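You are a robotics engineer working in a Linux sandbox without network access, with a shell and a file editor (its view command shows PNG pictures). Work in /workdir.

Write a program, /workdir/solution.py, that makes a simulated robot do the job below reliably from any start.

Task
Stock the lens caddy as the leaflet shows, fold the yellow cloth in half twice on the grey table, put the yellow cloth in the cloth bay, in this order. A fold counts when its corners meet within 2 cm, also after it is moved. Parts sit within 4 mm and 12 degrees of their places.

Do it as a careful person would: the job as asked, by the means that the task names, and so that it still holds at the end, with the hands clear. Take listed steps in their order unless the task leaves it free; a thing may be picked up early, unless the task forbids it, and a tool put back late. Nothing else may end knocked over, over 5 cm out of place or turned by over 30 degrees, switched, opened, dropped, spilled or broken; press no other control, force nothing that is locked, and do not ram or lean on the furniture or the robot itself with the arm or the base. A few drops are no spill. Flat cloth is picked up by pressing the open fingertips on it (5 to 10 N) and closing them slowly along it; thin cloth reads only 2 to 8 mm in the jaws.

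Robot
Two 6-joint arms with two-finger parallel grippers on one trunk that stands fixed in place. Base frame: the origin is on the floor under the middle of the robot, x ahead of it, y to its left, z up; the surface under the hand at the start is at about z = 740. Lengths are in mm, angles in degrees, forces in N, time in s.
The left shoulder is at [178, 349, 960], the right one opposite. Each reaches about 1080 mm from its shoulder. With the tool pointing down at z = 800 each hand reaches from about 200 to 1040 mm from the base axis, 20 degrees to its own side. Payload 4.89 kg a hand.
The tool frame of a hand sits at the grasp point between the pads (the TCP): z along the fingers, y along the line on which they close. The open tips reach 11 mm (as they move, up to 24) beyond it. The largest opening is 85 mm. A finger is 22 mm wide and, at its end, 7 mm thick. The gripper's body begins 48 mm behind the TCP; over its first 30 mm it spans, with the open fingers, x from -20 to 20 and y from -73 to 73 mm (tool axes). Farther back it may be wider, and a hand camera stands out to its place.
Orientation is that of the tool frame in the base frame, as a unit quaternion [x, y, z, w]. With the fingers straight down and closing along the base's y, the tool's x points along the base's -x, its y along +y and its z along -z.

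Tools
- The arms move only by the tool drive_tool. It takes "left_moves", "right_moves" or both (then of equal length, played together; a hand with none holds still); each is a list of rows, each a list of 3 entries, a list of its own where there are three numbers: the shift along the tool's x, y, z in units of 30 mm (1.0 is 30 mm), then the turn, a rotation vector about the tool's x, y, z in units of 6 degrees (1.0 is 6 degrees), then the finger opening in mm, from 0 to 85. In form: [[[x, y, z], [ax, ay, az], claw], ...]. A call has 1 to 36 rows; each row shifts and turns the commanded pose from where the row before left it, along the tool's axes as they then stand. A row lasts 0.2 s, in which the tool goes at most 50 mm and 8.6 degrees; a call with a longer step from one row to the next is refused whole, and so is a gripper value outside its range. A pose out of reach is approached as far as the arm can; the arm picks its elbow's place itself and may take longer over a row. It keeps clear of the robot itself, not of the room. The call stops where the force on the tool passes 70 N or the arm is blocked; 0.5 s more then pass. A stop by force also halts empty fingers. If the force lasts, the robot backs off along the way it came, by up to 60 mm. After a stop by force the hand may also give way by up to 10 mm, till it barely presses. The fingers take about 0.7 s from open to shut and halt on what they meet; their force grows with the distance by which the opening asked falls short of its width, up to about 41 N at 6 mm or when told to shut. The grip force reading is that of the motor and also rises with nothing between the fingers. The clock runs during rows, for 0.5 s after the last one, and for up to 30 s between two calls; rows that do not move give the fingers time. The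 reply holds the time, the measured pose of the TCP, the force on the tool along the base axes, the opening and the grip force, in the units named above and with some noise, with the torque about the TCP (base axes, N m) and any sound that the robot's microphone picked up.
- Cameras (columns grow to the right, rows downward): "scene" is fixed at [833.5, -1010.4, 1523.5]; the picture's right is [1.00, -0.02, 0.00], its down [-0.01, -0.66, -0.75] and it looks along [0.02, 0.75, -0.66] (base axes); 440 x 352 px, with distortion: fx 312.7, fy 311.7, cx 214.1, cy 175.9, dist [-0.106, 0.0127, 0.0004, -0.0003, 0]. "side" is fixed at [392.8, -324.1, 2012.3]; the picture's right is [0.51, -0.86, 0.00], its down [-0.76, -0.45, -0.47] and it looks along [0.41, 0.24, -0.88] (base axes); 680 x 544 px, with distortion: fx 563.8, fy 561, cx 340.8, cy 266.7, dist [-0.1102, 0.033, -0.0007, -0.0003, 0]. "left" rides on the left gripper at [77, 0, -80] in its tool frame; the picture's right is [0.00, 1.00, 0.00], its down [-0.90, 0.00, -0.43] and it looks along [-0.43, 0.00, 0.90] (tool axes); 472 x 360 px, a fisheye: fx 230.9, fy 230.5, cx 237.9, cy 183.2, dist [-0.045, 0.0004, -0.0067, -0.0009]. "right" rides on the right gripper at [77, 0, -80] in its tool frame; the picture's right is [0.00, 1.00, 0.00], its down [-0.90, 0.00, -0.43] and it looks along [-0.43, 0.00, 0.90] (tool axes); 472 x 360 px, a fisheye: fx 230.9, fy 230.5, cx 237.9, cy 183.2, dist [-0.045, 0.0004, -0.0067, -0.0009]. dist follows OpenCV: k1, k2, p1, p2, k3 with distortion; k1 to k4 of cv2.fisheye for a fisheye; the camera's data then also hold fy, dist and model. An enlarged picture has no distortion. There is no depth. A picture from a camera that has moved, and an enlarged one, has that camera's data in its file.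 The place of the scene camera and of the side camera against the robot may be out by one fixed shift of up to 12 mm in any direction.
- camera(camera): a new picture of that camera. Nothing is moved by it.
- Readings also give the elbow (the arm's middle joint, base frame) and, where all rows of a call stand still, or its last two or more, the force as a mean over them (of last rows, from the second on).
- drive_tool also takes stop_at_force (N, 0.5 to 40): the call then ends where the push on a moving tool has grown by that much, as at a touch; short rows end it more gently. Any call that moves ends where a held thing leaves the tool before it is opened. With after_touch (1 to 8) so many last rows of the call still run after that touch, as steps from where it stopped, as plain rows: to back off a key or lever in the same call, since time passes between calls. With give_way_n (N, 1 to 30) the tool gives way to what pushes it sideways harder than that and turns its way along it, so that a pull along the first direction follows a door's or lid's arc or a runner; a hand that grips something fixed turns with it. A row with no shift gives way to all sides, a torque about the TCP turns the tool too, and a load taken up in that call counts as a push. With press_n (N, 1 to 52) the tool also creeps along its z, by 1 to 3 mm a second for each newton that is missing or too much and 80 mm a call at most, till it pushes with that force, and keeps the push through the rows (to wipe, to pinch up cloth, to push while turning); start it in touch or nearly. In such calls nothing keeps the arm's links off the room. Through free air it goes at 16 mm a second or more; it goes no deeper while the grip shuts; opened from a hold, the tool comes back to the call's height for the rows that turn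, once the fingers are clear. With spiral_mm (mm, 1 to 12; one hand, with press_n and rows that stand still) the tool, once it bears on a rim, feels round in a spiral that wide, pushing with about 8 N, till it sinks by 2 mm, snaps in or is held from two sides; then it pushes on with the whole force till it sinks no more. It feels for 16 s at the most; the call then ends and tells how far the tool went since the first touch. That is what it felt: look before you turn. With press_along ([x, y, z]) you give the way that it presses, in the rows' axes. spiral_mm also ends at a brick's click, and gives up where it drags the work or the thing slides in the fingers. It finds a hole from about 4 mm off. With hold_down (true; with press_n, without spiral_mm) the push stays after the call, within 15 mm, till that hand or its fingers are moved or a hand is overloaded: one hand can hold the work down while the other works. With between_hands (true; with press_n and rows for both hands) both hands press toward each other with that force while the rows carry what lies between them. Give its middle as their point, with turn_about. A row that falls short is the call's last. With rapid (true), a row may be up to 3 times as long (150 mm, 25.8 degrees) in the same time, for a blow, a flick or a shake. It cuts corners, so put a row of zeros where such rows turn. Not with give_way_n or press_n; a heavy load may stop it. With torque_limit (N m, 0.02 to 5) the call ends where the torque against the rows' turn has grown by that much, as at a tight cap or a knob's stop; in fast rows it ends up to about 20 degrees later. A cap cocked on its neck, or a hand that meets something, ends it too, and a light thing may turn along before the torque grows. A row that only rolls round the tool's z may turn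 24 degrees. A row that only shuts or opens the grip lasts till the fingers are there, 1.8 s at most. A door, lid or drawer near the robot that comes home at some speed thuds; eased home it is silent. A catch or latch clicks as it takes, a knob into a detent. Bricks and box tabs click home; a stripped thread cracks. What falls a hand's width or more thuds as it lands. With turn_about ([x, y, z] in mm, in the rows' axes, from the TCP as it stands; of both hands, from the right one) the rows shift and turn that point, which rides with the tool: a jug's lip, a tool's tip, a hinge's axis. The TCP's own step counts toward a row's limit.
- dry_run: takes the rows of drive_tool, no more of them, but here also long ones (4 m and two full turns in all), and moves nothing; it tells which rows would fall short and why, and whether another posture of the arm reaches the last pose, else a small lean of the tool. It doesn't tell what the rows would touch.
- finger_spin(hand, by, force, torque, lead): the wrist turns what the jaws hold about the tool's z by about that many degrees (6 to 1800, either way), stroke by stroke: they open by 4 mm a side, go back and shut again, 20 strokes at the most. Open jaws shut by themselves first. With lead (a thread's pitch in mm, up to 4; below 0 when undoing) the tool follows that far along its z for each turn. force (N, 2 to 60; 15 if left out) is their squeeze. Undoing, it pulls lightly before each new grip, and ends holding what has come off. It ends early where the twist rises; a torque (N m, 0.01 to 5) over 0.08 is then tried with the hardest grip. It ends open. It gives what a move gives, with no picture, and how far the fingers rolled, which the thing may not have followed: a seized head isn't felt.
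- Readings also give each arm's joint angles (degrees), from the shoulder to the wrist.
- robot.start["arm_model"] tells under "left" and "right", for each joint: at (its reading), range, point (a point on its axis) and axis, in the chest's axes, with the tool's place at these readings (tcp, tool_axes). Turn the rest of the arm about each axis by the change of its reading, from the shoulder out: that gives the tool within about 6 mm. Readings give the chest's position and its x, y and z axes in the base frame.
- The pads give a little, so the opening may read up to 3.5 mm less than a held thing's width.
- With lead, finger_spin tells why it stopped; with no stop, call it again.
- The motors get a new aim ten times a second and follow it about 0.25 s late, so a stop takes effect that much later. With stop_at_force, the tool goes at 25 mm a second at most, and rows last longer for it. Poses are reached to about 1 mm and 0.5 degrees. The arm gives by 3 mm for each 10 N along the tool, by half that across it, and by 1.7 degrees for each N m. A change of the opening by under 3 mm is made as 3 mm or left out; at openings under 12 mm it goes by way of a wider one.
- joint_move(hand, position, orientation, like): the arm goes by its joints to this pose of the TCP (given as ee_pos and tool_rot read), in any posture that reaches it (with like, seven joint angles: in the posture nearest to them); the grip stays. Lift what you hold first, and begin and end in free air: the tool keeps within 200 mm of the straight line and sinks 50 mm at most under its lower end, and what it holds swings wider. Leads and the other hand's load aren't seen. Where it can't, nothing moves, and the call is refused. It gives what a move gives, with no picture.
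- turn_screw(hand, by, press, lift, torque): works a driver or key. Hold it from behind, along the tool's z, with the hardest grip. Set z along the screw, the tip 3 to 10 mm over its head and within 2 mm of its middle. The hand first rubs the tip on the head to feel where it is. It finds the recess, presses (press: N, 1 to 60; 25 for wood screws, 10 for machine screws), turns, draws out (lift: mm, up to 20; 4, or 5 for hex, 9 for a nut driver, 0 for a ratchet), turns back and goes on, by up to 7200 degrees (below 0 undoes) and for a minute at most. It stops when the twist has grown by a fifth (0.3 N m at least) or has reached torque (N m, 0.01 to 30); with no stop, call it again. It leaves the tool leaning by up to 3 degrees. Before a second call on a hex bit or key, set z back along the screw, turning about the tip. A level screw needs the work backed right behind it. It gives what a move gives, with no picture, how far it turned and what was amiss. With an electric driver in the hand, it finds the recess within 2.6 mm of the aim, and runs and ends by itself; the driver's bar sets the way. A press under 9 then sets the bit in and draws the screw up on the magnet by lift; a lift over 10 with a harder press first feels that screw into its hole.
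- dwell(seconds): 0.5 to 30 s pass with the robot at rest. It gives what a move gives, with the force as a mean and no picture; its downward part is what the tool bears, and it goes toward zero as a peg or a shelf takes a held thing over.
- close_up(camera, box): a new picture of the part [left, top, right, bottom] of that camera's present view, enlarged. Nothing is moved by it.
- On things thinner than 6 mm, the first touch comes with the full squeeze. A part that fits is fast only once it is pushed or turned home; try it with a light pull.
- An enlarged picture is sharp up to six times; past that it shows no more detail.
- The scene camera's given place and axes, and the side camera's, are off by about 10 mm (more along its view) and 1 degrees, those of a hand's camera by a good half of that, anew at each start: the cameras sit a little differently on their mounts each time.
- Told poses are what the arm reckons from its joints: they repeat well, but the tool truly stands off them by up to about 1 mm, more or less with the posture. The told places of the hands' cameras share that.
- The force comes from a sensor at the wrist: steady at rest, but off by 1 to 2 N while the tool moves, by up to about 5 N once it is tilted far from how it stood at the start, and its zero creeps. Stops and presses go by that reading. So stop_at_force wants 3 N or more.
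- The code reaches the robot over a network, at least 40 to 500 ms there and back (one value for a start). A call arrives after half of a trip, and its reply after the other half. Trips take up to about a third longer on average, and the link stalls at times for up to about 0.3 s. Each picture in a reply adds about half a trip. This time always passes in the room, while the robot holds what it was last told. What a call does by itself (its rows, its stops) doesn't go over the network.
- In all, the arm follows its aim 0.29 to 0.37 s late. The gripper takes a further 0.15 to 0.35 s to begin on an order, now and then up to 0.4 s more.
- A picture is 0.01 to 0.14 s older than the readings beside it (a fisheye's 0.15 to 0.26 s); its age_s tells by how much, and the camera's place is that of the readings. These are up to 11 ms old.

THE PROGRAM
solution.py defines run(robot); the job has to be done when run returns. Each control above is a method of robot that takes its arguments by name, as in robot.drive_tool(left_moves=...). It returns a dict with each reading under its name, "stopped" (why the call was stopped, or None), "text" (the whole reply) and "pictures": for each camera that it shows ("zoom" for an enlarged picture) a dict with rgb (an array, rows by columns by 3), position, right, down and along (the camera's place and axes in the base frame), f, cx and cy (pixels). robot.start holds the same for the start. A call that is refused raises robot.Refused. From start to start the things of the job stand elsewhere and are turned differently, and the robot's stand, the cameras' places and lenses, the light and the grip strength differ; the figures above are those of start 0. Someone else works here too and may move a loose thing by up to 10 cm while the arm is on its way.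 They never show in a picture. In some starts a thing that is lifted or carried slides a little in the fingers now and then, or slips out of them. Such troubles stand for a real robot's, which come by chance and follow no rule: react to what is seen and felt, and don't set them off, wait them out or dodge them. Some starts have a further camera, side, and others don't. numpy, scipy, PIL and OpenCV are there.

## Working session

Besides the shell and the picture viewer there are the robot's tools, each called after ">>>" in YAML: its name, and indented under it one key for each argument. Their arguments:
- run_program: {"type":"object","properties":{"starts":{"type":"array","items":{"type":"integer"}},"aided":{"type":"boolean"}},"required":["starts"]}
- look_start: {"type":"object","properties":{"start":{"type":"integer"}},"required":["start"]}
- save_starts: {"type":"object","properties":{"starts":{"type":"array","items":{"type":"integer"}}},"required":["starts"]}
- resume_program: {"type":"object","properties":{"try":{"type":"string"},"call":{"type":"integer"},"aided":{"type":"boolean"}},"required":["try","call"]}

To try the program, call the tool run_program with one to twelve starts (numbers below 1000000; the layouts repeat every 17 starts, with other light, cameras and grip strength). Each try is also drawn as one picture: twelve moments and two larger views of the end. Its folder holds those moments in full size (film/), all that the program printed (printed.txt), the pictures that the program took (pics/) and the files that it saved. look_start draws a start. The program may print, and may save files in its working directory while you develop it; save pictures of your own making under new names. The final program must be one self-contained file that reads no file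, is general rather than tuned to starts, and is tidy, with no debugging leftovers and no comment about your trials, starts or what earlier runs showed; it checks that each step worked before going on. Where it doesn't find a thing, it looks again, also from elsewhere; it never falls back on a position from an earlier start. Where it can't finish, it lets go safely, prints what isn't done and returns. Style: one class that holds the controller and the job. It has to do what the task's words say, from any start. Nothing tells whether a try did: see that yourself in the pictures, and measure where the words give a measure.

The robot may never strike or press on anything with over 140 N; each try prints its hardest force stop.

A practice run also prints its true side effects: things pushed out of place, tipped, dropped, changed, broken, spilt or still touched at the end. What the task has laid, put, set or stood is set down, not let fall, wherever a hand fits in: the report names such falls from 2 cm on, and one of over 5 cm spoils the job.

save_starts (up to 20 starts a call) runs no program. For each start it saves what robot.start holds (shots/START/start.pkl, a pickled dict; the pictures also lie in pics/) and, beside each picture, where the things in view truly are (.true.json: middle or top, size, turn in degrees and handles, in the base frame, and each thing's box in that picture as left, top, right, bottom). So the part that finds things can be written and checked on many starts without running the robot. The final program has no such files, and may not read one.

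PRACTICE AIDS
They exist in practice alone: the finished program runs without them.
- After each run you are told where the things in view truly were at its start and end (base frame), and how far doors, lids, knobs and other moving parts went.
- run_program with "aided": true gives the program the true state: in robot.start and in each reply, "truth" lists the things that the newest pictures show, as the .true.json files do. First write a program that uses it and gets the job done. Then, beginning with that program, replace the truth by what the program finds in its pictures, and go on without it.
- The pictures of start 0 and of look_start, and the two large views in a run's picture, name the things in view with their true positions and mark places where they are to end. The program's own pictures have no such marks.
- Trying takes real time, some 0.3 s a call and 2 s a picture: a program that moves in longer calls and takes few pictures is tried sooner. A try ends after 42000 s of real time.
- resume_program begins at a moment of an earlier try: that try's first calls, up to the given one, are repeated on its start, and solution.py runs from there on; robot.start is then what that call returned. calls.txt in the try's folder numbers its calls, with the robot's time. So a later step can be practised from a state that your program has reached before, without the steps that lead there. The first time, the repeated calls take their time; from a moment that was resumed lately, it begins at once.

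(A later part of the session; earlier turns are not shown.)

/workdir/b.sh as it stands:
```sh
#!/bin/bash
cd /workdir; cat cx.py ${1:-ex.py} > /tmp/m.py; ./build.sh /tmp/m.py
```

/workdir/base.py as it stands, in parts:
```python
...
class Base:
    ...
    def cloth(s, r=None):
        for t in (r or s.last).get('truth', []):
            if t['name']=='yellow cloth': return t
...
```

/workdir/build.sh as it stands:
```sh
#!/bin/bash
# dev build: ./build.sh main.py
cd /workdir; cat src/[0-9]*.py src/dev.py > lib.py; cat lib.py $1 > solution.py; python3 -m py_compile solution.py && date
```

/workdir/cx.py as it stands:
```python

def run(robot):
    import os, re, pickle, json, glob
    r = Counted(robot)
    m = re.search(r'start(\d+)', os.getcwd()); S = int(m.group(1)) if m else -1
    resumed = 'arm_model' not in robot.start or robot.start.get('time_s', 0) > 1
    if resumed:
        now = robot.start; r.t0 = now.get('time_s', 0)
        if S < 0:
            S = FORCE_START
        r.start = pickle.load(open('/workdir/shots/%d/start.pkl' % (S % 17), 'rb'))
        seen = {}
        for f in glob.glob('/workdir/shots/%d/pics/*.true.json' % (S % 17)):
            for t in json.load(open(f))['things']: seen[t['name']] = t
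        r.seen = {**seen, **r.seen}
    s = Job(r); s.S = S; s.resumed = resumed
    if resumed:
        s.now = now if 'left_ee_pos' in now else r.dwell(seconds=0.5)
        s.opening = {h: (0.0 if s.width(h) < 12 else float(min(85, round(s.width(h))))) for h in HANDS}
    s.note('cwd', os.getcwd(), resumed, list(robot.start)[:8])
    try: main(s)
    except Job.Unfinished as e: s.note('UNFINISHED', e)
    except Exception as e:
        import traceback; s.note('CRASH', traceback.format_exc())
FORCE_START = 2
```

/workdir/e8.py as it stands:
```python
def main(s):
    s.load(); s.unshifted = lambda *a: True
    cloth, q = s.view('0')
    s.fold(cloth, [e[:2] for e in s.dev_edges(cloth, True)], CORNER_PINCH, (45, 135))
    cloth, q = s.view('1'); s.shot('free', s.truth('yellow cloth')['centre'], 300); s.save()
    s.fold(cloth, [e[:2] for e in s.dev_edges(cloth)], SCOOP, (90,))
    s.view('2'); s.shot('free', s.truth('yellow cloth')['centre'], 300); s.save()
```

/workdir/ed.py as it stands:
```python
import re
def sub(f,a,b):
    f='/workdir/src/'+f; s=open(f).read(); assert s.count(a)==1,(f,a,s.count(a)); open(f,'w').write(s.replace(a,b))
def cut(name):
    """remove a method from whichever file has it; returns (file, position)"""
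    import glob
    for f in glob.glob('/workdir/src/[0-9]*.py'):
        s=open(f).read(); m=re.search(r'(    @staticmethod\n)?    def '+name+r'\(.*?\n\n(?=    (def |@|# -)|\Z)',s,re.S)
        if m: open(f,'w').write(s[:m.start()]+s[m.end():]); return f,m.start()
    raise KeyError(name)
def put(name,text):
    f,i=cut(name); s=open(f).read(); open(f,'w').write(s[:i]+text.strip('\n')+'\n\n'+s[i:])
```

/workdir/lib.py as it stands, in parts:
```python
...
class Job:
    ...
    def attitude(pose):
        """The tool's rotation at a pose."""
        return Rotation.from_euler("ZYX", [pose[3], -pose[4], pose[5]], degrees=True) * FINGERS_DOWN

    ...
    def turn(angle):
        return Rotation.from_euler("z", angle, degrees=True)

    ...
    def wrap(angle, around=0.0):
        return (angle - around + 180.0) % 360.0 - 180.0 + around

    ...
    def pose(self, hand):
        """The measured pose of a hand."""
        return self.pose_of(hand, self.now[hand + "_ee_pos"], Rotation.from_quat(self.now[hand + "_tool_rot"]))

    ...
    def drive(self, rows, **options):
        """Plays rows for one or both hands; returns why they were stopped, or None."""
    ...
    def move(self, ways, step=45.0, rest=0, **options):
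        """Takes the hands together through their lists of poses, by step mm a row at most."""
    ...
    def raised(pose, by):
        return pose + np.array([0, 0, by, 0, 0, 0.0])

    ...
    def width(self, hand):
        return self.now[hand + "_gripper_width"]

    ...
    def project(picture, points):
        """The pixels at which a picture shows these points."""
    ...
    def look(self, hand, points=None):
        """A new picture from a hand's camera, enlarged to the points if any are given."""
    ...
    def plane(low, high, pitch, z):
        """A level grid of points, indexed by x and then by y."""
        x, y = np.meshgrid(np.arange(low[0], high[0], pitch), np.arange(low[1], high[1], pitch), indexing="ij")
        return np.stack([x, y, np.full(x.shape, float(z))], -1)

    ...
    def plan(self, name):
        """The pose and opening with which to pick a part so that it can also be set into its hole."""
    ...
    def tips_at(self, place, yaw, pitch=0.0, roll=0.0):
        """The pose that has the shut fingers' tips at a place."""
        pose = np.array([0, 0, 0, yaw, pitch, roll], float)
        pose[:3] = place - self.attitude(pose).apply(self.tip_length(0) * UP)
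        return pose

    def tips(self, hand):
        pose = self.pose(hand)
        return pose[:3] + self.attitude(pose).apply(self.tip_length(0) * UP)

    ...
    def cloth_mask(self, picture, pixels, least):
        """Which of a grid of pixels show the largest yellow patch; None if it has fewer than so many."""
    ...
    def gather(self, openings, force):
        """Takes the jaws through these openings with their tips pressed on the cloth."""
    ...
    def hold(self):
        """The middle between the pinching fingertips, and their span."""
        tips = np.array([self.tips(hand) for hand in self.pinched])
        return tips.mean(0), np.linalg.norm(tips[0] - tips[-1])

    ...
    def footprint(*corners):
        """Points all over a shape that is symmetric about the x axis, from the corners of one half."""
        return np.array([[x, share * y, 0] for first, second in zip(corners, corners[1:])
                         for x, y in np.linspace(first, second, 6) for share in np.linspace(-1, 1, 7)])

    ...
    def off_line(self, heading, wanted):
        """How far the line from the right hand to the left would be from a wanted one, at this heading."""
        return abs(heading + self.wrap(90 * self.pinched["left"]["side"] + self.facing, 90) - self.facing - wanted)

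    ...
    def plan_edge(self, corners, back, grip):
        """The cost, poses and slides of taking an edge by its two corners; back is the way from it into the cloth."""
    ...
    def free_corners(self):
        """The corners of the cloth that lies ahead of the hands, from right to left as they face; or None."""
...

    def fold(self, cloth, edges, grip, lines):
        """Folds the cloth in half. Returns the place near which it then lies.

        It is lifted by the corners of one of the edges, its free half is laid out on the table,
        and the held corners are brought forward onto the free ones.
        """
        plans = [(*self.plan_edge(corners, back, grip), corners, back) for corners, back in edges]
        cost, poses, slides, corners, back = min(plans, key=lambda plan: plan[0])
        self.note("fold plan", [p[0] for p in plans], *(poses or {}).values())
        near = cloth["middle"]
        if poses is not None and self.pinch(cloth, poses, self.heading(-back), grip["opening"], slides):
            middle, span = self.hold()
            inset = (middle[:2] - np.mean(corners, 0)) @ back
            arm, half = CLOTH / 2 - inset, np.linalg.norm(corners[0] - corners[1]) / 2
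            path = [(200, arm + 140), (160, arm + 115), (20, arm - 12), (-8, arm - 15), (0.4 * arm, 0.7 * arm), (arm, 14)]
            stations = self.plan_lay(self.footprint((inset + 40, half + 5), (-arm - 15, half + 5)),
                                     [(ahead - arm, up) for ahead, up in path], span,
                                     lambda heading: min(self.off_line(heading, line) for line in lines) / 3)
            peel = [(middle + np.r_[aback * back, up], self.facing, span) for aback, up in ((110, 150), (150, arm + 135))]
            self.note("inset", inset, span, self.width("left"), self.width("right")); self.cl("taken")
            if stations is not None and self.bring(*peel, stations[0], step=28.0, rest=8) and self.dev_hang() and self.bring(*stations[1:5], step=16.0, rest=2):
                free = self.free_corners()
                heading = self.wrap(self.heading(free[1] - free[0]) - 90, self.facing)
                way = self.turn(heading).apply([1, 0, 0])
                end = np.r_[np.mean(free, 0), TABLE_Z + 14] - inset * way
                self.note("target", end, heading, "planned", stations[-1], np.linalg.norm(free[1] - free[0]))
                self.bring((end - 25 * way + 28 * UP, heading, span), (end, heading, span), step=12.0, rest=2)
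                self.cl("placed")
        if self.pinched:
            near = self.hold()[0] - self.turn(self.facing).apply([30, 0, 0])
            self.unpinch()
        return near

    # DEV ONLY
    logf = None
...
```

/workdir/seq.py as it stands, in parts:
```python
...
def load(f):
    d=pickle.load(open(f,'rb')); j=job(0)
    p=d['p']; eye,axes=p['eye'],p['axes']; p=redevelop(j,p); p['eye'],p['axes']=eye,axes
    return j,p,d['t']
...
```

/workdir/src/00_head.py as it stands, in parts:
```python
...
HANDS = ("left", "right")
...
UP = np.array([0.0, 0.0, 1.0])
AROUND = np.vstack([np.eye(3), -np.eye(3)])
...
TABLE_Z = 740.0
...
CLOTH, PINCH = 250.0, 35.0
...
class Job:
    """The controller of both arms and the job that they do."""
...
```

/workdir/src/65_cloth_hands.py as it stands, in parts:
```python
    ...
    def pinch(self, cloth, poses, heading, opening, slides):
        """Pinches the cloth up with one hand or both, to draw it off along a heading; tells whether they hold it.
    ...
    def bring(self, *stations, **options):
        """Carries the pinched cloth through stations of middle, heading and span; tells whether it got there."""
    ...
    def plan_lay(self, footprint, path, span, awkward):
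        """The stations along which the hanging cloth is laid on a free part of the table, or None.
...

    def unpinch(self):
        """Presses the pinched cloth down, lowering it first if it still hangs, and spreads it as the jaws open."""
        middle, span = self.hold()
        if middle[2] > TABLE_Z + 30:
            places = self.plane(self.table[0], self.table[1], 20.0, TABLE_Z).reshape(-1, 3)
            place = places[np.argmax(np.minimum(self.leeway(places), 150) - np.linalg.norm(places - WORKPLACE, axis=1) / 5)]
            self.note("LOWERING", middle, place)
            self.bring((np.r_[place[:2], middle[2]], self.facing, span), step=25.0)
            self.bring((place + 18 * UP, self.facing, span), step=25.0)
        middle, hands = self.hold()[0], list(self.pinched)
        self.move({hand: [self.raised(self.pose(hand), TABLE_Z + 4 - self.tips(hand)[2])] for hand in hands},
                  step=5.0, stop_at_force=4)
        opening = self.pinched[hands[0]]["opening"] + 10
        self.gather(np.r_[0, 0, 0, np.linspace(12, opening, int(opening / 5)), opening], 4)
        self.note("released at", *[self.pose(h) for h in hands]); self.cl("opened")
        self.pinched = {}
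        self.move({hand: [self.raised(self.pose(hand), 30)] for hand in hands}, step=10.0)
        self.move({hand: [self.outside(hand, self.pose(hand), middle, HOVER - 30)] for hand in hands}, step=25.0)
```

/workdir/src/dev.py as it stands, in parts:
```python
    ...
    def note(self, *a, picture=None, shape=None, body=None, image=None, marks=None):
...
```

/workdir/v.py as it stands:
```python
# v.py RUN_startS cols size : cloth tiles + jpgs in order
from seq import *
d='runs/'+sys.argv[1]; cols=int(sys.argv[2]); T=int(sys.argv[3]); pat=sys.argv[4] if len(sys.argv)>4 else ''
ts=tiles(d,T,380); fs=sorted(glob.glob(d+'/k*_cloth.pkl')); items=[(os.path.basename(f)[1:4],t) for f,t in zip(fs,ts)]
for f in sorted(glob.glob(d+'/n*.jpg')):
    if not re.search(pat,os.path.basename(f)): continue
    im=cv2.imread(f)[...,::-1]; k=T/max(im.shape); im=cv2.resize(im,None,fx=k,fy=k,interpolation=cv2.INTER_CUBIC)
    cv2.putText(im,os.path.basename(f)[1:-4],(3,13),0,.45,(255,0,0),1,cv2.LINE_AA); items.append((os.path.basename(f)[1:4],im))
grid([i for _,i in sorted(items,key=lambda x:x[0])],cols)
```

>>> resume_program:
  try: "023_start1"
  call: 131
  aided: true

```text
start 1: the program ran to its end; ended at 440 s after 53 calls; force stops 0; side effects: none; picture: runs/029_start1/film.png
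truly, at the start (base frame, mm): lens caddy middle [747.0, 116.0, 754.0], turned -105.0 degrees; spare lens middle [621.0, 337.0, 761.0], turned -152.0 degrees; air blower middle [508.0, 126.0, 789.0], turned -51.0 degrees; wipes tin middle [744.0, 332.0, 768.0], turned -39.0 degrees; lens fluid bottle middle [516.0, 258.0, 780.0], turned 106.0 degrees; swab tube middle [533.0, 204.0, 778.0], turned -127.0 degrees; lens brush middle [687.0, 280.0, 778.0], turned 57.0 degrees; inspection torch middle [868.0, 274.0, 777.0], turned -145.0 degrees; yellow cloth middle [609.0, -263.0, 754.0], its own corners [[617.0, -139.0, 742.0], [644.0, -228.0, 741.0], [660.0, -372.0, 741.0], [596.0, -252.0, 778.0]], 21% lying open; grey table top [699.0, -155.0, 740.0], turned -90.0 degrees; cloth bay top [813.0, 98.0, 744.0], turned -105.0 degrees
truly, at the end (base frame, mm): lens caddy middle [747.0, 116.0, 754.0], turned -105.0 degrees; spare lens middle [621.0, 337.0, 761.0], turned -152.0 degrees; air blower middle [508.0, 126.0, 789.0], turned -51.0 degrees; wipes tin middle [744.0, 332.0, 768.0], turned -39.0 degrees; lens fluid bottle middle [516.0, 258.0, 780.0], turned 106.0 degrees; swab tube middle [533.0, 204.0, 778.0], turned -127.0 degrees; lens brush middle [687.0, 280.0, 778.0], turned 57.0 degrees; inspection torch middle [868.0, 274.0, 777.0], turned -145.0 degrees; yellow cloth middle [530.0, -62.0, 745.0], its own corners [[450.0, -122.0, 740.0], [462.0, -105.0, 742.0], [495.0, -123.0, 745.0], [495.0, -117.0, 744.0]], 29% lying open; grey table top [699.0, -155.0, 740.0], turned -90.0 degrees; cloth bay top [813.0, 98.0, 744.0], turned -105.0 degrees
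```

```bash
cd /workdir; cut -c1-220 runs/029_start1/log.txt | grep -v " n0"; python3 v.py 029_start1 5 360
```

```text
    0  328.2 c0  cwd /workdir/runs/029_start1 True ['stopped', 'text', 'time_s', 'left_ee_pos', 'left_tool_rot', 'left_force', 'left_mean force', 'left_moment']
    0  328.2 c0  LOADED /workdir/runs/023_start1/state_328.2.pkl
    9  331.6 c3  CL STATE 0 [[710, -277, 741], [475, -244, 741], [490, 0, 749], [729, -31, 741]] 753.00 0.89 sides [247.0,237.0,245.0,241.0] diag [354.0,331.0]
    9  331.6 c3  rect [603.2,-141.3] [15.5,124.3] [127.0,-15.8] 0.91
    9  331.6 c3  fold plan [np.float64(0.7515090383916933), np.float64(0.5511947249807841), np.float64(15.530739398569722), np.float64(22.452737947361623)] [518.8,-20.4,764.2,-93.3,0.0,0.0] [506.7,-229.2,764.2,86.7,0.0,0
   53  348.8 c9  pinched left [536.3,-22.0,765.1,-93.0,-0.0,0.0] [17.5,-1.6,0.9] 2.20 right [523.3,-229.9,765.1,86.8,0.1,-0.1] [16.6,-0.7,0.9] 2.20
   63  350.0 c10  lay plan 22.75 (array([ 637., -128.,  754.]), np.float64(224.99999999999997), np.float64(209.702003977993))
   63  350.0 c10  inset 45.63 209.70 2.20 2.20
   63  350.0 c10  CL taken [[707, -277, 741], [516, -249, 741], [530, -3, 744], [728, -31, 741]] 768.00 0.78 sides [247.0,193.0,246.0,200.0] diag [326.0,304.0]
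  113  356.7 c11  CL hang [[644, -314, 775], [634, -306, 947], [458, -134, 952], [488, -131, 763]] 973.00 0.11 sides [241.0,172.0,246.0,191.0] diag [314.0,293.0]
  113  356.7 c11  widths 2.20 2.20
  169  362.2 c15  CL look [[694, -270, 743], [752, -187, 783], [579, -13, 788], [511, -103, 742]] 811.00 0.55 sides [248.0,109.0,245.0,122.0] diag [285.0,258.0]
  169  362.2 c15  free corners [513.1,-103.4] [692.8,-267.8] err [-2.1,0.4,2.0] [1.2,-2.2,3.0]
  172  362.2 c16  target [633.7,-152.0,754.0] 227.56 planned (array([ 637., -128.,  754.]), np.float64(224.99999999999997), np.float64(209.702003977993)) 243.58
  201  366.0 c17  CL placed [[682, -278, 741], [724, -239, 743], [537, -76, 746], [512, -102, 743]] 768.00 0.49 sides [245.0,57.0,248.0,36.0] diag [249.0,252.0]
  240  370.8 c19  released at [541.3,-97.8,763.7,-42.2,-0.1,0.3] [696.7,-239.4,763.2,137.7,0.2,-0.2]
  240  370.8 c19  CL opened [[670, -284, 741], [703, -256, 744], [512, -103, 741], [506, -109, 740]] 762.00 0.49 sides [240.0,43.0,245.0,9.0] diag [240.0,246.0]
  259  382.9 c25  CL STATE 1 [[670, -284, 741], [701, -259, 745], [512, -105, 744], [506, -109, 743]] 764.00 0.49 sides [240.0,40.0,244.0,7.0] diag [239.0,246.0]
  262  385.4 c28  SAVED
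  262  385.4 c28  rect [636.5,-150.4] [49.1,46.1] [89.5,-95.4] 0.91
  262  385.4 c28  fold plan [np.float64(14.365382608397859), np.float64(13.003575008330621)] [601.6,-59.1,761.5,-131.2,8.0,0.0] [547.9,-120.4,762.2,48.8,16.0,0.0]
  304  402.8 c34  pinched left [622.3,-77.4,766.7,-131.2,7.9,-0.1] [20.7,-18.3,5.2] 2.50 right [568.9,-138.4,767.0,48.8,16.2,-0.0] [21.0,-18.0,4.8] 2.90
  314  404.0 c35  lay plan 13.54 (array([589., -56., 754.]), np.float64(180.0), np.float64(70.92829140245126))
  314  404.0 c35  inset 65.73 70.93 2.50 2.90
  314  404.0 c35  CL taken [[671, -283, 741], [700, -258, 744], [554, -141, 748], [548, -131, 744]] 782.00 0.39 sides [196.0,38.0,187.0,12.0] diag [184.0,198.0]
  369  411.1 c36  CL hang [[455, -113, 748], [448, -91, 750], [439, -111, 932], [430, -106, 927]] 967.00 0.07 sides [181.0,23.0,183.0,11.0] diag [185.0,179.0]
  369  411.1 c36  widths 2.50 2.90
  422  416.4 c40  CL look [[483, -120, 741], [493, -101, 742], [614, -111, 773], [605, -106, 768]] 808.00 0.30 sides [126.0,21.0,125.0,11.0] diag [135.0,115.0]
  422  416.4 c40  free corners [489.6,-5.1] [486.1,-119.1] err [3.4,-95.9,2.0] [-3.1,-0.9,1.0]
  425  416.4 c41  target [553.5,-64.1,754.0] 178.25 planned (array([589., -56., 754.]), np.float64(180.0), np.float64(70.92829140245126)) 114.12
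  447  420.0 c42  CL placed [[475, -119, 741], [487, -100, 742], [542, -118, 748], [532, -113, 746]] 782.00 0.26 sides [58.0,22.0,58.0,11.0] diag [67.0,47.0]
  461  421.9 c43  stop stopped in row 3 (right hand): the force on the tool changed by as much as was asked; the commanded pose now l
  489  426.1 c44  released at [522.6,-26.1,761.7,-91.4,7.9,0.2] [520.4,-103.3,762.6,88.1,15.8,0.0]
  489  426.1 c44  CL opened [[449, -122, 741], [462, -105, 741], [495, -124, 745], [495, -117, 743]] 762.00 0.29 sides [46.0,21.0,38.0,7.0] diag [46.0,35.0]
  508  437.3 c50  CL STATE 2 [[450, -122, 740], [462, -105, 742], [495, -123, 745], [495, -117, 744]] 765.00 0.29 sides [45.0,21.0,38.0,6.0] diag [45.0,35.0]
  511  439.7 c53  SAVED
```

View /tmp/a.png

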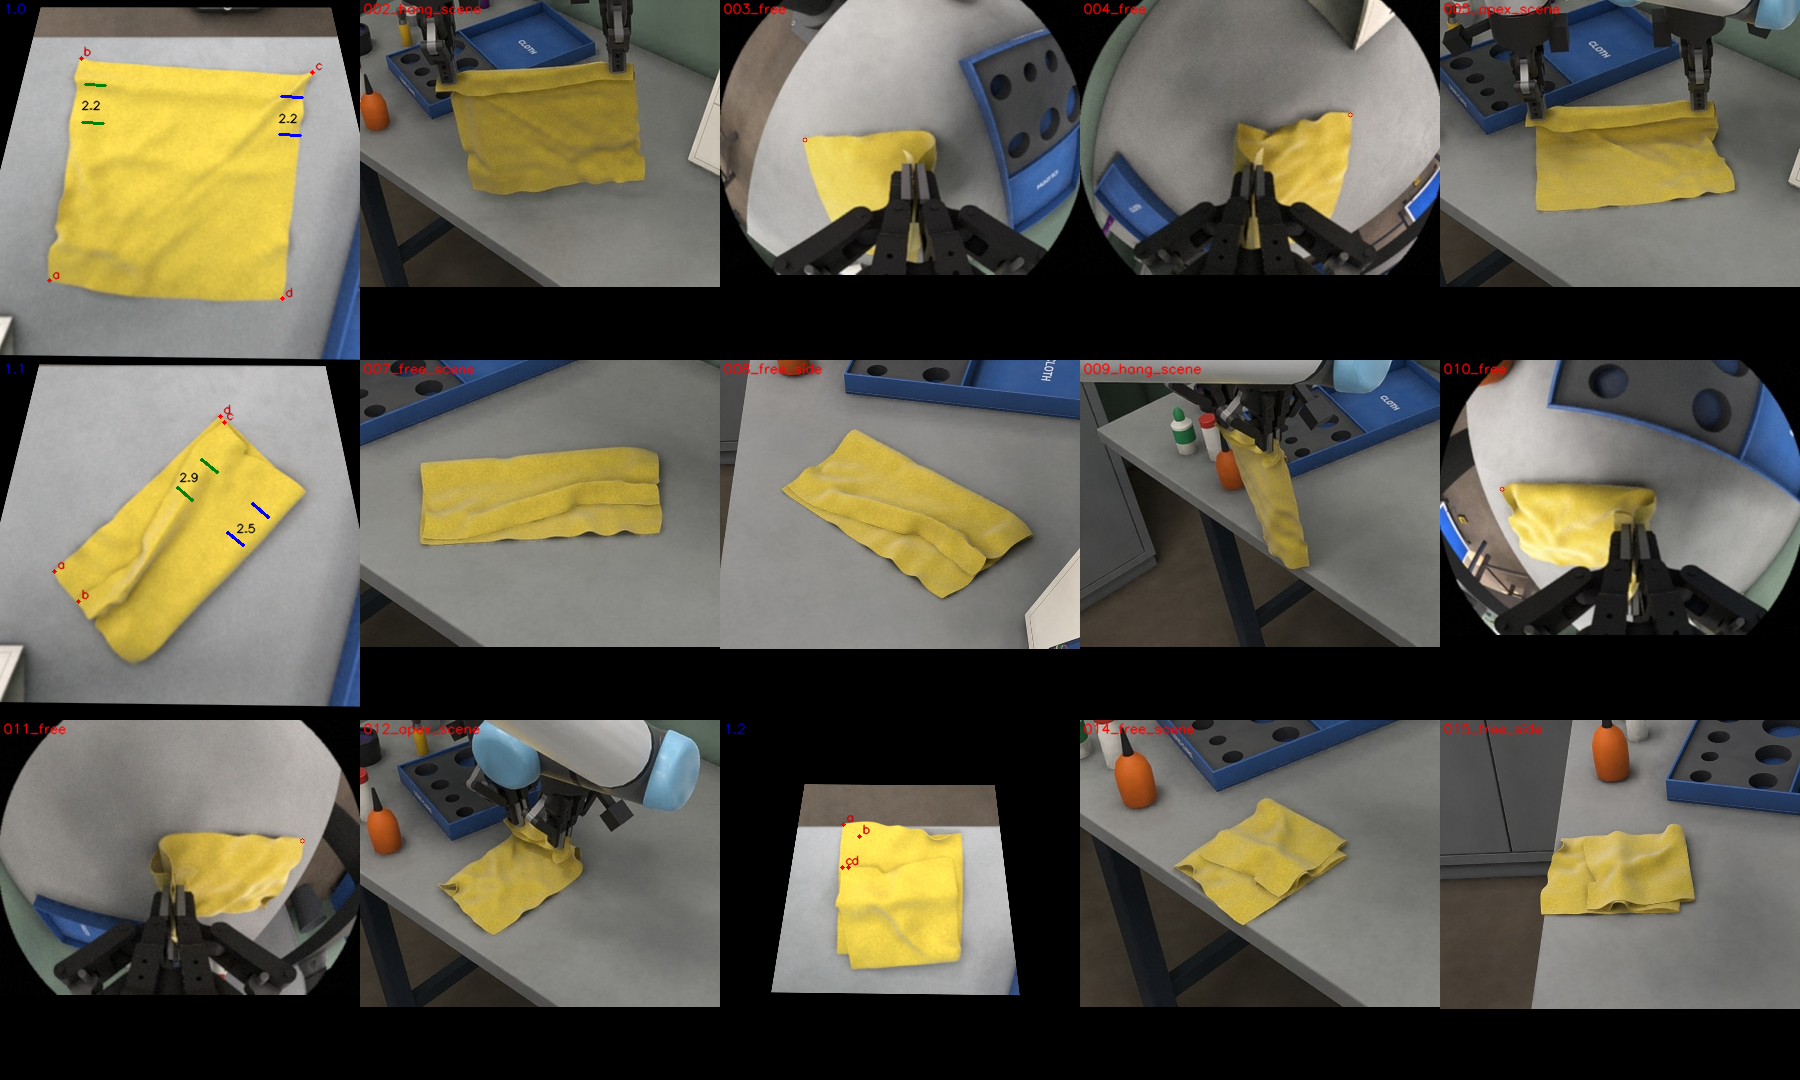

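```bash
cd /workdir
sed -n 168,178p runs/029_start1/calls.txt | cut -c1-150
cat >> src/dev.py <<'E'
def _adopt(s, facing, opening, slide=-1):
    s.facing = facing; way = s.turn(facing).apply([1, 0, 0]); across = s.turn(facing).apply([0, 1, 0]); mid = (s.tips('left') + s.tips('right')) / 2
    s.pinched = {h: dict(side=np.sign((s.tips(h) - mid) @ across), twist=s.pose(h)[3] - facing, pitch=s.pose(h)[4], opening=opening, slide=s.turn(-s.pose(h)[3]).apply(slide * way)) for h in HANDS}
    s.opening = {h: 0.0 for h in HANDS}
def _rel(s, tag):
    way, across = s.turn(s.facing).apply([[1, 0, 0], [0, 1, 0]]); q = s.tq() - s.dev_o
    s.note(tag, 'along', q @ way, 'across', q @ across, 'z', q[:, 2], *[x for h in HANDS for x in (h[0], np.r_[(s.tips(h) - s.dev_o) @ way, s.pose(h)[2] - 740, s.width(h)], 'F', np.array([np.array(s.now[h + '_force']) @ v for v in (way, across, UP)]), 'M %.3f' % (np.array(s.now[h + '_moment']) @ across))])
Job.adopt, Job.rel = _adopt, _rel
E
cat > e9.py <<'E'
def main(s):
    import pickle
    for k, v in pickle.load(open('/workdir/runs/029_start1/state_385.4.pkl', 'rb')).items(): setattr(s, k, v)
    s.adopt(178.25, 55); s.dev_o = np.r_[s.hold()[0][:2], 740]
    s.now = s.robot.dwell(seconds=0.5); s.rel('placed'); s.note('placed', picture=s.look('right', s.tips('right') + 70 * AROUND))
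    s.move({hand: [s.raised(s.pose(hand), TABLE_Z + 4 - s.tips(hand)[2])] for hand in HANDS}, step=5.0, stop_at_force=4); s.rel('touch')
    for os_ in ([0, 0, 0], [12, 12, 12], [17, 22, 22, 22], [27, 32, 32, 32], [37, 42, 42, 42], [47, 52, 52, 52], [57, 62, 62, 62]):
        s.gather(np.array(os_, float), 4); s.rel('open'); s.note('open%d' % os_[-1], picture=s.look('right', s.tips('right') + 70 * AROUND))
E
./b.sh e9.py
```

```text
168 411.3 s close_up
169 416.4 s drive_tool
170 416.5 s camera
171 416.8 s camera
172 417.1 s close_up
173 420.0 s drive_tool
174 421.9 s drive_tool
175 426.1 s drive_tool
176 427.5 s drive_tool
177 428.9 s drive_tool
178 432.9 s drive_tool
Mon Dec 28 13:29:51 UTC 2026
```

>>> resume_program:
  try: "029_start1"
  call: 173
  aided: true

```text
start 1: the program ran to its end; ended at 436 s after 17 calls; force stops 0; side effects: care cloth is still touched; picture: runs/030_start1/film.png
truly, at the start (base frame, mm): lens caddy middle [747.0, 116.0, 754.0], turned -105.0 degrees; spare lens middle [621.0, 337.0, 761.0], turned -152.0 degrees; air blower middle [508.0, 126.0, 789.0], turned -51.0 degrees; wipes tin middle [744.0, 332.0, 768.0], turned -39.0 degrees; lens fluid bottle middle [516.0, 258.0, 780.0], turned 106.0 degrees; swab tube middle [533.0, 204.0, 778.0], turned -127.0 degrees; lens brush middle [687.0, 280.0, 778.0], turned 57.0 degrees; inspection torch middle [868.0, 274.0, 777.0], turned -145.0 degrees; yellow cloth middle [609.0, -263.0, 754.0], its own corners [[617.0, -139.0, 742.0], [644.0, -228.0, 741.0], [660.0, -372.0, 741.0], [596.0, -252.0, 778.0]], 21% lying open; grey table top [699.0, -155.0, 740.0], turned -90.0 degrees; cloth bay top [813.0, 98.0, 744.0], turned -105.0 degrees
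truly, at the end (base frame, mm): lens caddy middle [747.0, 116.0, 754.0], turned -105.0 degrees; spare lens middle [621.0, 337.0, 761.0], turned -152.0 degrees; air blower middle [508.0, 126.0, 789.0], turned -51.0 degrees; wipes tin middle [744.0, 332.0, 768.0], turned -39.0 degrees; lens fluid bottle middle [516.0, 258.0, 780.0], turned 106.0 degrees; swab tube middle [533.0, 204.0, 778.0], turned -127.0 degrees; lens brush middle [687.0, 280.0, 778.0], turned 57.0 degrees; inspection torch middle [868.0, 274.0, 777.0], turned -145.0 degrees; yellow cloth middle [526.0, -62.0, 744.0], its own corners [[441.0, -118.0, 738.0], [454.0, -101.0, 742.0], [493.0, -122.0, 744.0], [487.0, -113.0, 741.0]], 29% lying open; grey table top [699.0, -155.0, 740.0], turned -90.0 degrees; cloth bay top [813.0, 98.0, 744.0], turned -105.0 degrees
```

```bash
cd /workdir; cut -c14-260 runs/030_start1/log.txt | grep -v " n0"; python3 v.py 030_start1 4 420
```

```text
c0  cwd /workdir/runs/030_start1 True ['stopped', 'text', 'time_s', 'left_ee_pos', 'left_tool_rot', 'left_force', 'left_mean force', 'left_moment']
c1  placed along [77.2,65.8,10.3,20.4] across [56.9,37.6,53.9,49.2] z [1.0,2.0,8.0,6.0] l [0.3,38.3,2.5] F [0.4,-0.5,1.1] M 0.092 r [-0.4,38.0,2.9] F [-0.1,-0.0,0.9] M -0.029
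c3  touch along [80.3,68.8,11.2,22.4] across [54.0,36.7,54.9,50.2] z [1.0,2.0,3.0,3.0] l [0.1,28.1,2.5] F [0.2,-0.3,1.5] M 0.072 r [-0.3,28.5,2.9] F [-0.3,-0.1,3.0] M -0.001
c4  open along [80.3,68.8,11.2,22.4] across [54.0,36.7,54.9,50.2] z [1.0,2.0,3.0,3.0] l [0.0,27.8,2.5] F [0.5,-0.4,4.8] M 0.061 r [-0.3,28.5,2.9] F [-0.5,-0.0,3.5] M -0.070
c6  open along [88.3,75.8,23.2,31.4] across [53.3,35.9,56.3,49.5] z [1.0,3.0,3.0,3.0] l [5.8,27.6,12.2] F [-0.4,-0.8,3.3] M 0.023 r [5.4,28.5,11.5] F [-1.2,-0.0,3.6] M -0.069
c8  open along [94.2,82.8,33.2,38.4] across [55.4,38.1,55.6,49.7] z [1.0,3.0,2.0,2.0] l [10.9,27.6,22.3] F [-0.8,-0.4,3.6] M -0.007 r [10.4,28.3,21.6] F [-1.0,0.7,5.0] M -0.111
c10  open along [100.2,88.8,43.2,47.4] across [56.6,38.3,55.9,50.0] z [1.0,3.0,4.0,4.0] l [16.2,26.7,32.4] F [-0.5,-0.8,3.9] M -0.008 r [15.9,27.5,32.4] F [-1.1,0.2,3.4] M -0.118
c12  open along [104.2,92.7,53.2,57.4] across [56.7,39.4,55.2,50.3] z [0.0,3.0,3.0,3.0] l [21.1,25.6,42.5] F [-0.2,-0.9,3.3] M -0.048 r [20.8,26.6,42.5] F [-0.8,-0.0,3.2] M -0.090
c14  open along [108.2,96.7,60.2,63.4] across [55.9,39.5,55.4,50.5] z [-2.0,3.0,3.0,2.0] l [26.5,23.7,52.6] F [-0.3,-0.0,2.4] M 0.020 r [25.9,24.5,52.6] F [-0.5,0.6,2.4] M -0.011
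c16  open along [111.2,98.7,59.1,65.4] across [57.0,39.6,59.4,50.6] z [-2.0,2.0,4.0,1.0] l [31.0,22.0,62.3] F [0.3,-0.5,1.9] M 0.052 r [30.9,22.5,62.3] F [-0.1,0.8,1.4] M -0.012
```

View /tmp/a.png

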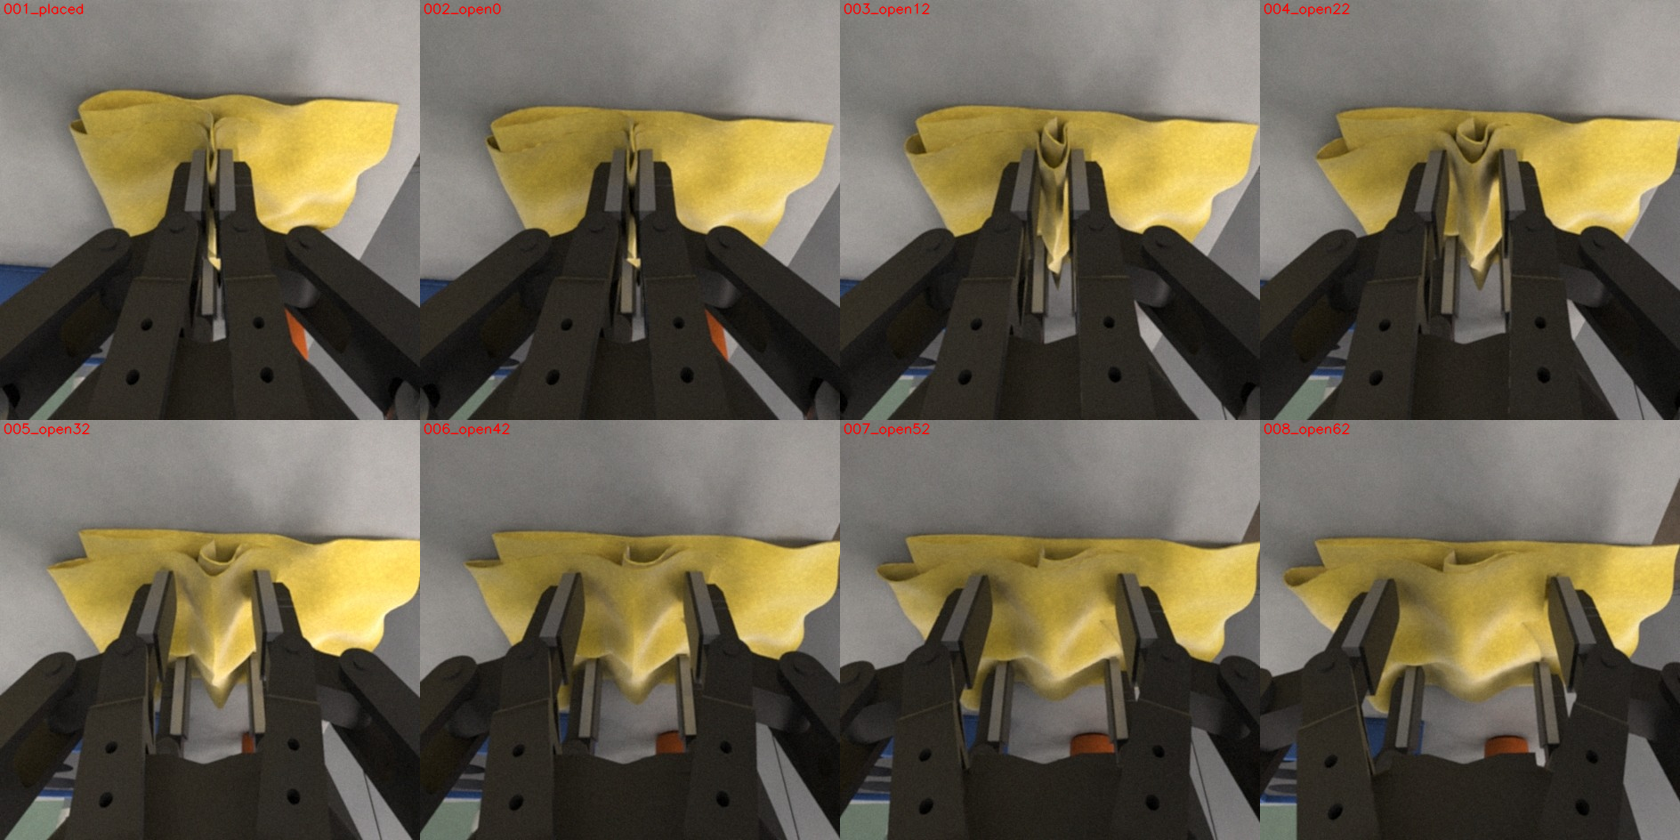

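```bash
cd /workdir; cat > e9.py <<'E'
FORCE, ROLL = 14, 1.2
def main(s):
    import pickle
    for k, v in pickle.load(open('/workdir/runs/029_start1/state_385.4.pkl', 'rb')).items(): setattr(s, k, v)
    s.adopt(178.25, 55); s.dev_o = np.r_[s.hold()[0][:2], 740]; s.rel('placed')
    goals = {}
    for h, g in s.pinched.items():
        p = s.pose(h); goals[h] = [s.tips_at(np.r_[s.tips(h)[:2], TABLE_Z + 4], p[3], p[4], ROLL * -np.sign(g['slide'][1]))]
    s.move(goals, step=5.0, stop_at_force=4); s.rel('touch')
    for h in HANDS: s.note(h, s.pose(h), s.pinched[h]['slide'], 'inner tip z - outer tip z', 60 * (s.attitude(s.pose(h)).apply([0, 1, 0])[2] * np.sign(s.pinched[h]['slide'][1])))
    for os_ in ([0, 0, 0, 0], [12, 17, 22, 22, 22], [27, 32, 37, 42, 42, 42], [47, 52, 57, 62, 62, 62]):
        s.gather(np.array(os_, float), FORCE); s.rel('open')
    s.note('open', picture=s.look('right', s.tips('right') + 70 * AROUND))
    s.move({hand: [s.raised(s.pose(hand), 30)] for hand in HANDS}, step=10.0, rest=3); s.rel('lifted'); s.note('lifted', picture=s.look('right', s.tips('right') + 70 * AROUND))
E
./b.sh e9.py
```

```text
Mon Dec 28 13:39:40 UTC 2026
```

>>> resume_program:
  try: "029_start1"
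  call: 173
  aided: true

```text
start 1: the program ran to its end; ended at 431 s after 8 calls; force stops 0; side effects: care cloth is still touched; picture: runs/031_start1/film.png
truly, at the start (base frame, mm): lens caddy middle [747.0, 116.0, 754.0], turned -105.0 degrees; spare lens middle [621.0, 337.0, 761.0], turned -152.0 degrees; air blower middle [508.0, 126.0, 789.0], turned -51.0 degrees; wipes tin middle [744.0, 332.0, 768.0], turned -39.0 degrees; lens fluid bottle middle [516.0, 258.0, 780.0], turned 106.0 degrees; swab tube middle [533.0, 204.0, 778.0], turned -127.0 degrees; lens brush middle [687.0, 280.0, 778.0], turned 57.0 degrees; inspection torch middle [868.0, 274.0, 777.0], turned -145.0 degrees; yellow cloth middle [609.0, -263.0, 754.0], its own corners [[617.0, -139.0, 742.0], [644.0, -228.0, 741.0], [660.0, -372.0, 741.0], [596.0, -252.0, 778.0]], 21% lying open; grey table top [699.0, -155.0, 740.0], turned -90.0 degrees; cloth bay top [813.0, 98.0, 744.0], turned -105.0 degrees
truly, at the end (base frame, mm): lens caddy middle [747.0, 116.0, 754.0], turned -105.0 degrees; spare lens middle [621.0, 337.0, 761.0], turned -152.0 degrees; air blower middle [508.0, 126.0, 789.0], turned -51.0 degrees; wipes tin middle [744.0, 332.0, 768.0], turned -39.0 degrees; lens fluid bottle middle [516.0, 258.0, 780.0], turned 106.0 degrees; swab tube middle [533.0, 204.0, 778.0], turned -127.0 degrees; lens brush middle [687.0, 280.0, 778.0], turned 57.0 degrees; inspection torch middle [868.0, 274.0, 777.0], turned -145.0 degrees; yellow cloth middle [543.0, -63.0, 746.0], its own corners [[462.0, -115.0, 741.0], [477.0, -102.0, 741.0], [485.0, -119.0, 744.0], [511.0, -119.0, 743.0]], 28% lying open; grey table top [699.0, -155.0,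 740.0], turned -90.0 degrees; cloth bay top [813.0, 98.0, 744.0], turned -105.0 degrees
```

```bash
cd /workdir; cut -c14-260 runs/031_start1/log.txt | grep -v " n0"
```

```text
c0  cwd /workdir/runs/031_start1 True ['stopped', 'text', 'time_s', 'left_ee_pos', 'left_tool_rot', 'left_force', 'left_mean force', 'left_moment']
c0  placed along [77.2,65.8,10.3,20.4] across [56.9,37.6,53.9,49.2] z [1.0,2.0,8.0,6.0] l [0.4,38.2,2.5] F [0.3,-0.6,1.2] M 0.093 r [-0.4,38.0,2.9] F [-0.3,0.3,0.7] M -0.031
c1  touch along [80.3,68.8,10.3,21.4] across [55.0,36.7,53.9,50.2] z [1.0,2.0,3.0,3.0] l [-0.0,28.9,2.5] F [0.6,0.1,0.8] M 0.131 r [-0.7,28.5,2.9] F [-0.2,-0.0,3.2] M -0.001
c1  left [555.7,-25.5,768.9,-91.5,7.9,-1.4] [0.0,1.0,0.0] inner tip z - outer tip z -1.49
c1  right [553.6,-105.9,768.5,88.1,16.1,0.8] [-0.0,-1.0,0.0] inner tip z - outer tip z -0.77
c2  open along [80.3,68.8,10.3,21.4] across [55.0,36.7,53.9,49.2] z [1.0,2.0,3.0,3.0] l [-0.3,27.5,2.5] F [1.3,-3.1,13.8] M 0.079 r [-0.7,27.9,2.9] F [0.5,2.2,12.7] M -0.008
c3  open along [85.3,72.8,30.2,36.4] across [53.2,36.8,54.5,49.7] z [1.0,3.0,3.0,3.0] l [8.8,26.5,22.3] F [-1.5,-2.5,13.3] M 0.200 r [10.0,27.5,22.0] F [-0.7,1.0,12.5] M 0.070
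c4  open along [87.3,73.8,49.2,41.4] across [53.2,36.8,55.1,48.8] z [1.0,2.0,2.0,1.0] l [18.8,24.7,42.5] F [-1.7,-0.9,13.9] M 0.311 r [19.2,25.3,42.8] F [-2.1,-0.1,13.1] M 0.173
c5  open along [90.3,75.7,68.3,42.3] across [52.3,38.9,54.6,53.9] z [1.0,0.0,1.0,4.0] l [29.4,20.7,63.7] F [-2.1,-1.3,13.6] M 0.180 r [30.8,21.3,63.4] F [0.1,0.2,12.1] M -0.060
c7  stop stopped in row 4 (right hand): the held thing left the tool; the commanded pose is now the measured one
c7  lifted along [90.3,75.7,67.2,41.2] across [53.3,39.9,56.6,55.8] z [1.0,1.0,4.0,3.0] l [31.6,44.7,62.3] F [0.3,-0.3,-0.2] M 0.052 r [31.2,45.9,61.9] F [-0.0,0.1,-0.1] M -0.011
```

```bash
cd /workdir; python3 - <<'E'
from ed import *
put('gather','''
    def gather(self, openings, force, share=1.0):
        """Takes the jaws through these openings with their tips pressed on the cloth.

        With a share of 1 the inner fingertips stand still meanwhile, with -1 the outer ones.
        """
        rows = {}
        for hand, grip in self.pinched.items():
            pose = self.pose(hand)
            way = self.attitude(pose).inv().apply(self.turn(pose[3]).apply(grip["slide"]))
            changes = np.diff(openings, prepend=self.opening[hand])
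            rows[hand] = [[(-share * way * change / 60).tolist(), [0, 0, 0], float(opening)]
                          for opening, change in zip(openings, changes)]
            self.opening[hand] = float(openings[-1])
        self.drive(rows, press_n=force)
''')
sub('65_cloth_hands.py','def unpinch(self):','def unpinch(self, share=1.0):')
sub('65_cloth_hands.py','''["opening"] + 10
        self.gather(np.r_[0, 0, 0, np.linspace(12, opening, int(opening / 5)), opening], 4)''','''["opening"] + 6
        self.cl("touch")
        self.gather(np.r_[0, 0, 0, np.linspace(12, opening, int(opening / 5)), opening], 8, share)''')
put('free_corners','''
    def free_corners(self, beyond):
        """The corners of the cloth on the table, at least so far ahead of the hands, from right to left; or None."""
        turn, corners = self.turn(self.facing), []
        for hand in sorted(self.pinched, key=lambda hand: self.pinched[hand]["side"]):
            local = self.plane((beyond, -70), (220, 90), 1.0, 0) * [1, self.pinched[hand]["side"], 1]
            grid = np.r_[self.tips(hand)[:2], TABLE_Z + 2] + turn.apply(local.reshape(-1, 3)).reshape(local.shape)
            picture = self.look(hand)
            mask = self.cloth_mask(picture, self.project(picture, grid), 300)
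            if mask is None:
                return None
            ahead, aside = np.nonzero(mask)
            far = ahead + aside >= (ahead + aside).max() - 2
            corners.append(grid[ahead[far], aside[far], :2].mean(0))
            self.note("free", picture=picture, marks=np.r_[corners[-1], TABLE_Z + 2])
        self.dev_free(corners)
        return np.array(corners)

    def over_corners(self, corners, ear, span, *steps):
        """Stations at these steps ahead and up from where the held corners would lie on these."""
        heading = self.wrap(self.heading(corners[1] - corners[0]) - 90, self.facing)
        way = self.turn(heading).apply([1, 0, 0])
        return [(np.r_[corners.mean(0), TABLE_Z + up] + (ahead - ear) * way, heading, span) for ahead, up in steps]
''')
put('fold','''
    def fold(self, cloth, edges, grip, lines):
        """Folds the cloth in half. Returns the place near which it then lies.

        It is lifted by the corners of one of the edges, its free half is laid out on the table,
        and the held corners are brought forward onto the free ones.
        """
        plans = [(*self.plan_edge(corners, back, grip), corners, back) for corners, back in edges]
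        cost, poses, slides, corners, back = min(plans, key=lambda plan: plan[0])
        self.note("fold plan", [p[0] for p in plans], *(poses or {}).values())
        near = cloth["middle"]
        if poses is not None and self.pinch(cloth, poses, self.heading(-back), grip["opening"], slides):
            middle, span = self.hold()
            ear = grip["place"][0] - grip["opening"] / 2
            half = (CLOTH - grip["opening"]) / 2
            arm, side = half - ear, np.linalg.norm(corners[0] - corners[1]) / 2 + 5
            path = [(half + 65, half + arm + 15), (half + 25, half + arm - 10), (15, arm + 12), (-20, arm + 5), (0.25 * arm, 0.95 * arm), (arm, 14)]
            stations = self.plan_lay(self.footprint((ear + 30, side), (ear - 0.6 * CLOTH, side)),
                                     [(ahead - arm, up) for ahead, up in path], span,
                                     lambda heading: min(self.off_line(heading, line) for line in lines) / 3)
            peel = [(middle + np.r_[aback * back, up], self.facing, span) for aback, up in ((100, 130), (130, half + arm + 10))]
            self.cl("taken")
            if stations is not None and self.bring(*peel, stations[0], step=28.0, rest=8) and self.dev_hang() and self.bring(*stations[1:5], step=16.0, rest=2):
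                free = self.free_corners(35)
                self.note("target", self.over_corners(free, ear, span, (0, 14)), "planned", stations[-1], np.linalg.norm(free[1] - free[0]))
                self.bring(*self.over_corners(free, ear, span, (-0.25 * arm, 0.65 * arm), (6, 26)), step=12.0, rest=2)
                free = self.free_corners(-25)
                self.bring(*self.over_corners(free, ear, span, (7, 19), (0, 8)), step=6.0)
                self.cl("placed"); self.note("tips", self.tips("left"), self.tips("right"))
        if self.pinched:
            near = self.hold()[0] - self.turn(self.facing).apply([50, 0, 0])
            self.unpinch(-1.0)
        return near
''')
E
./b.sh e8.py
```

```text
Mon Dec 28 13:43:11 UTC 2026
```

>>> resume_program:
  try: "023_start1"
  call: 131
  aided: true

```text
start 1: the program ran to its end; ended at 443 s after 61 calls; force stops 0; side effects: none; picture: runs/032_start1/film.png
truly, at the start (base frame, mm): lens caddy middle [747.0, 116.0, 754.0], turned -105.0 degrees; spare lens middle [621.0, 337.0, 761.0], turned -152.0 degrees; air blower middle [508.0, 126.0, 789.0], turned -51.0 degrees; wipes tin middle [744.0, 332.0, 768.0], turned -39.0 degrees; lens fluid bottle middle [516.0, 258.0, 780.0], turned 106.0 degrees; swab tube middle [533.0, 204.0, 778.0], turned -127.0 degrees; lens brush middle [687.0, 280.0, 778.0], turned 57.0 degrees; inspection torch middle [868.0, 274.0, 777.0], turned -145.0 degrees; yellow cloth middle [609.0, -263.0, 754.0], its own corners [[617.0, -139.0, 742.0], [644.0, -228.0, 741.0], [660.0, -372.0, 741.0], [596.0, -252.0, 778.0]], 21% lying open; grey table top [699.0, -155.0, 740.0], turned -90.0 degrees; cloth bay top [813.0, 98.0, 744.0], turned -105.0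 degrees
truly, at the end (base frame, mm): lens caddy middle [747.0, 116.0, 754.0], turned -105.0 degrees; spare lens middle [621.0, 337.0, 761.0], turned -152.0 degrees; air blower middle [508.0, 126.0, 789.0], turned -51.0 degrees; wipes tin middle [744.0, 332.0, 768.0], turned -39.0 degrees; lens fluid bottle middle [516.0, 258.0, 780.0], turned 106.0 degrees; swab tube middle [533.0, 204.0, 778.0], turned -127.0 degrees; lens brush middle [687.0, 280.0, 778.0], turned 57.0 degrees; inspection torch middle [868.0, 274.0, 777.0], turned -145.0 degrees; yellow cloth middle [593.0, -44.0, 747.0], its own corners [[545.0, -78.0, 741.0], [559.0, -100.0, 741.0], [507.0, -117.0, 746.0], [508.0, -71.0, 741.0]], 31% lying open; grey table top [699.0, -155.0, 740.0], turned -90.0 degrees; cloth bay top [813.0, 98.0, 744.0], turned -105.0 degrees
```

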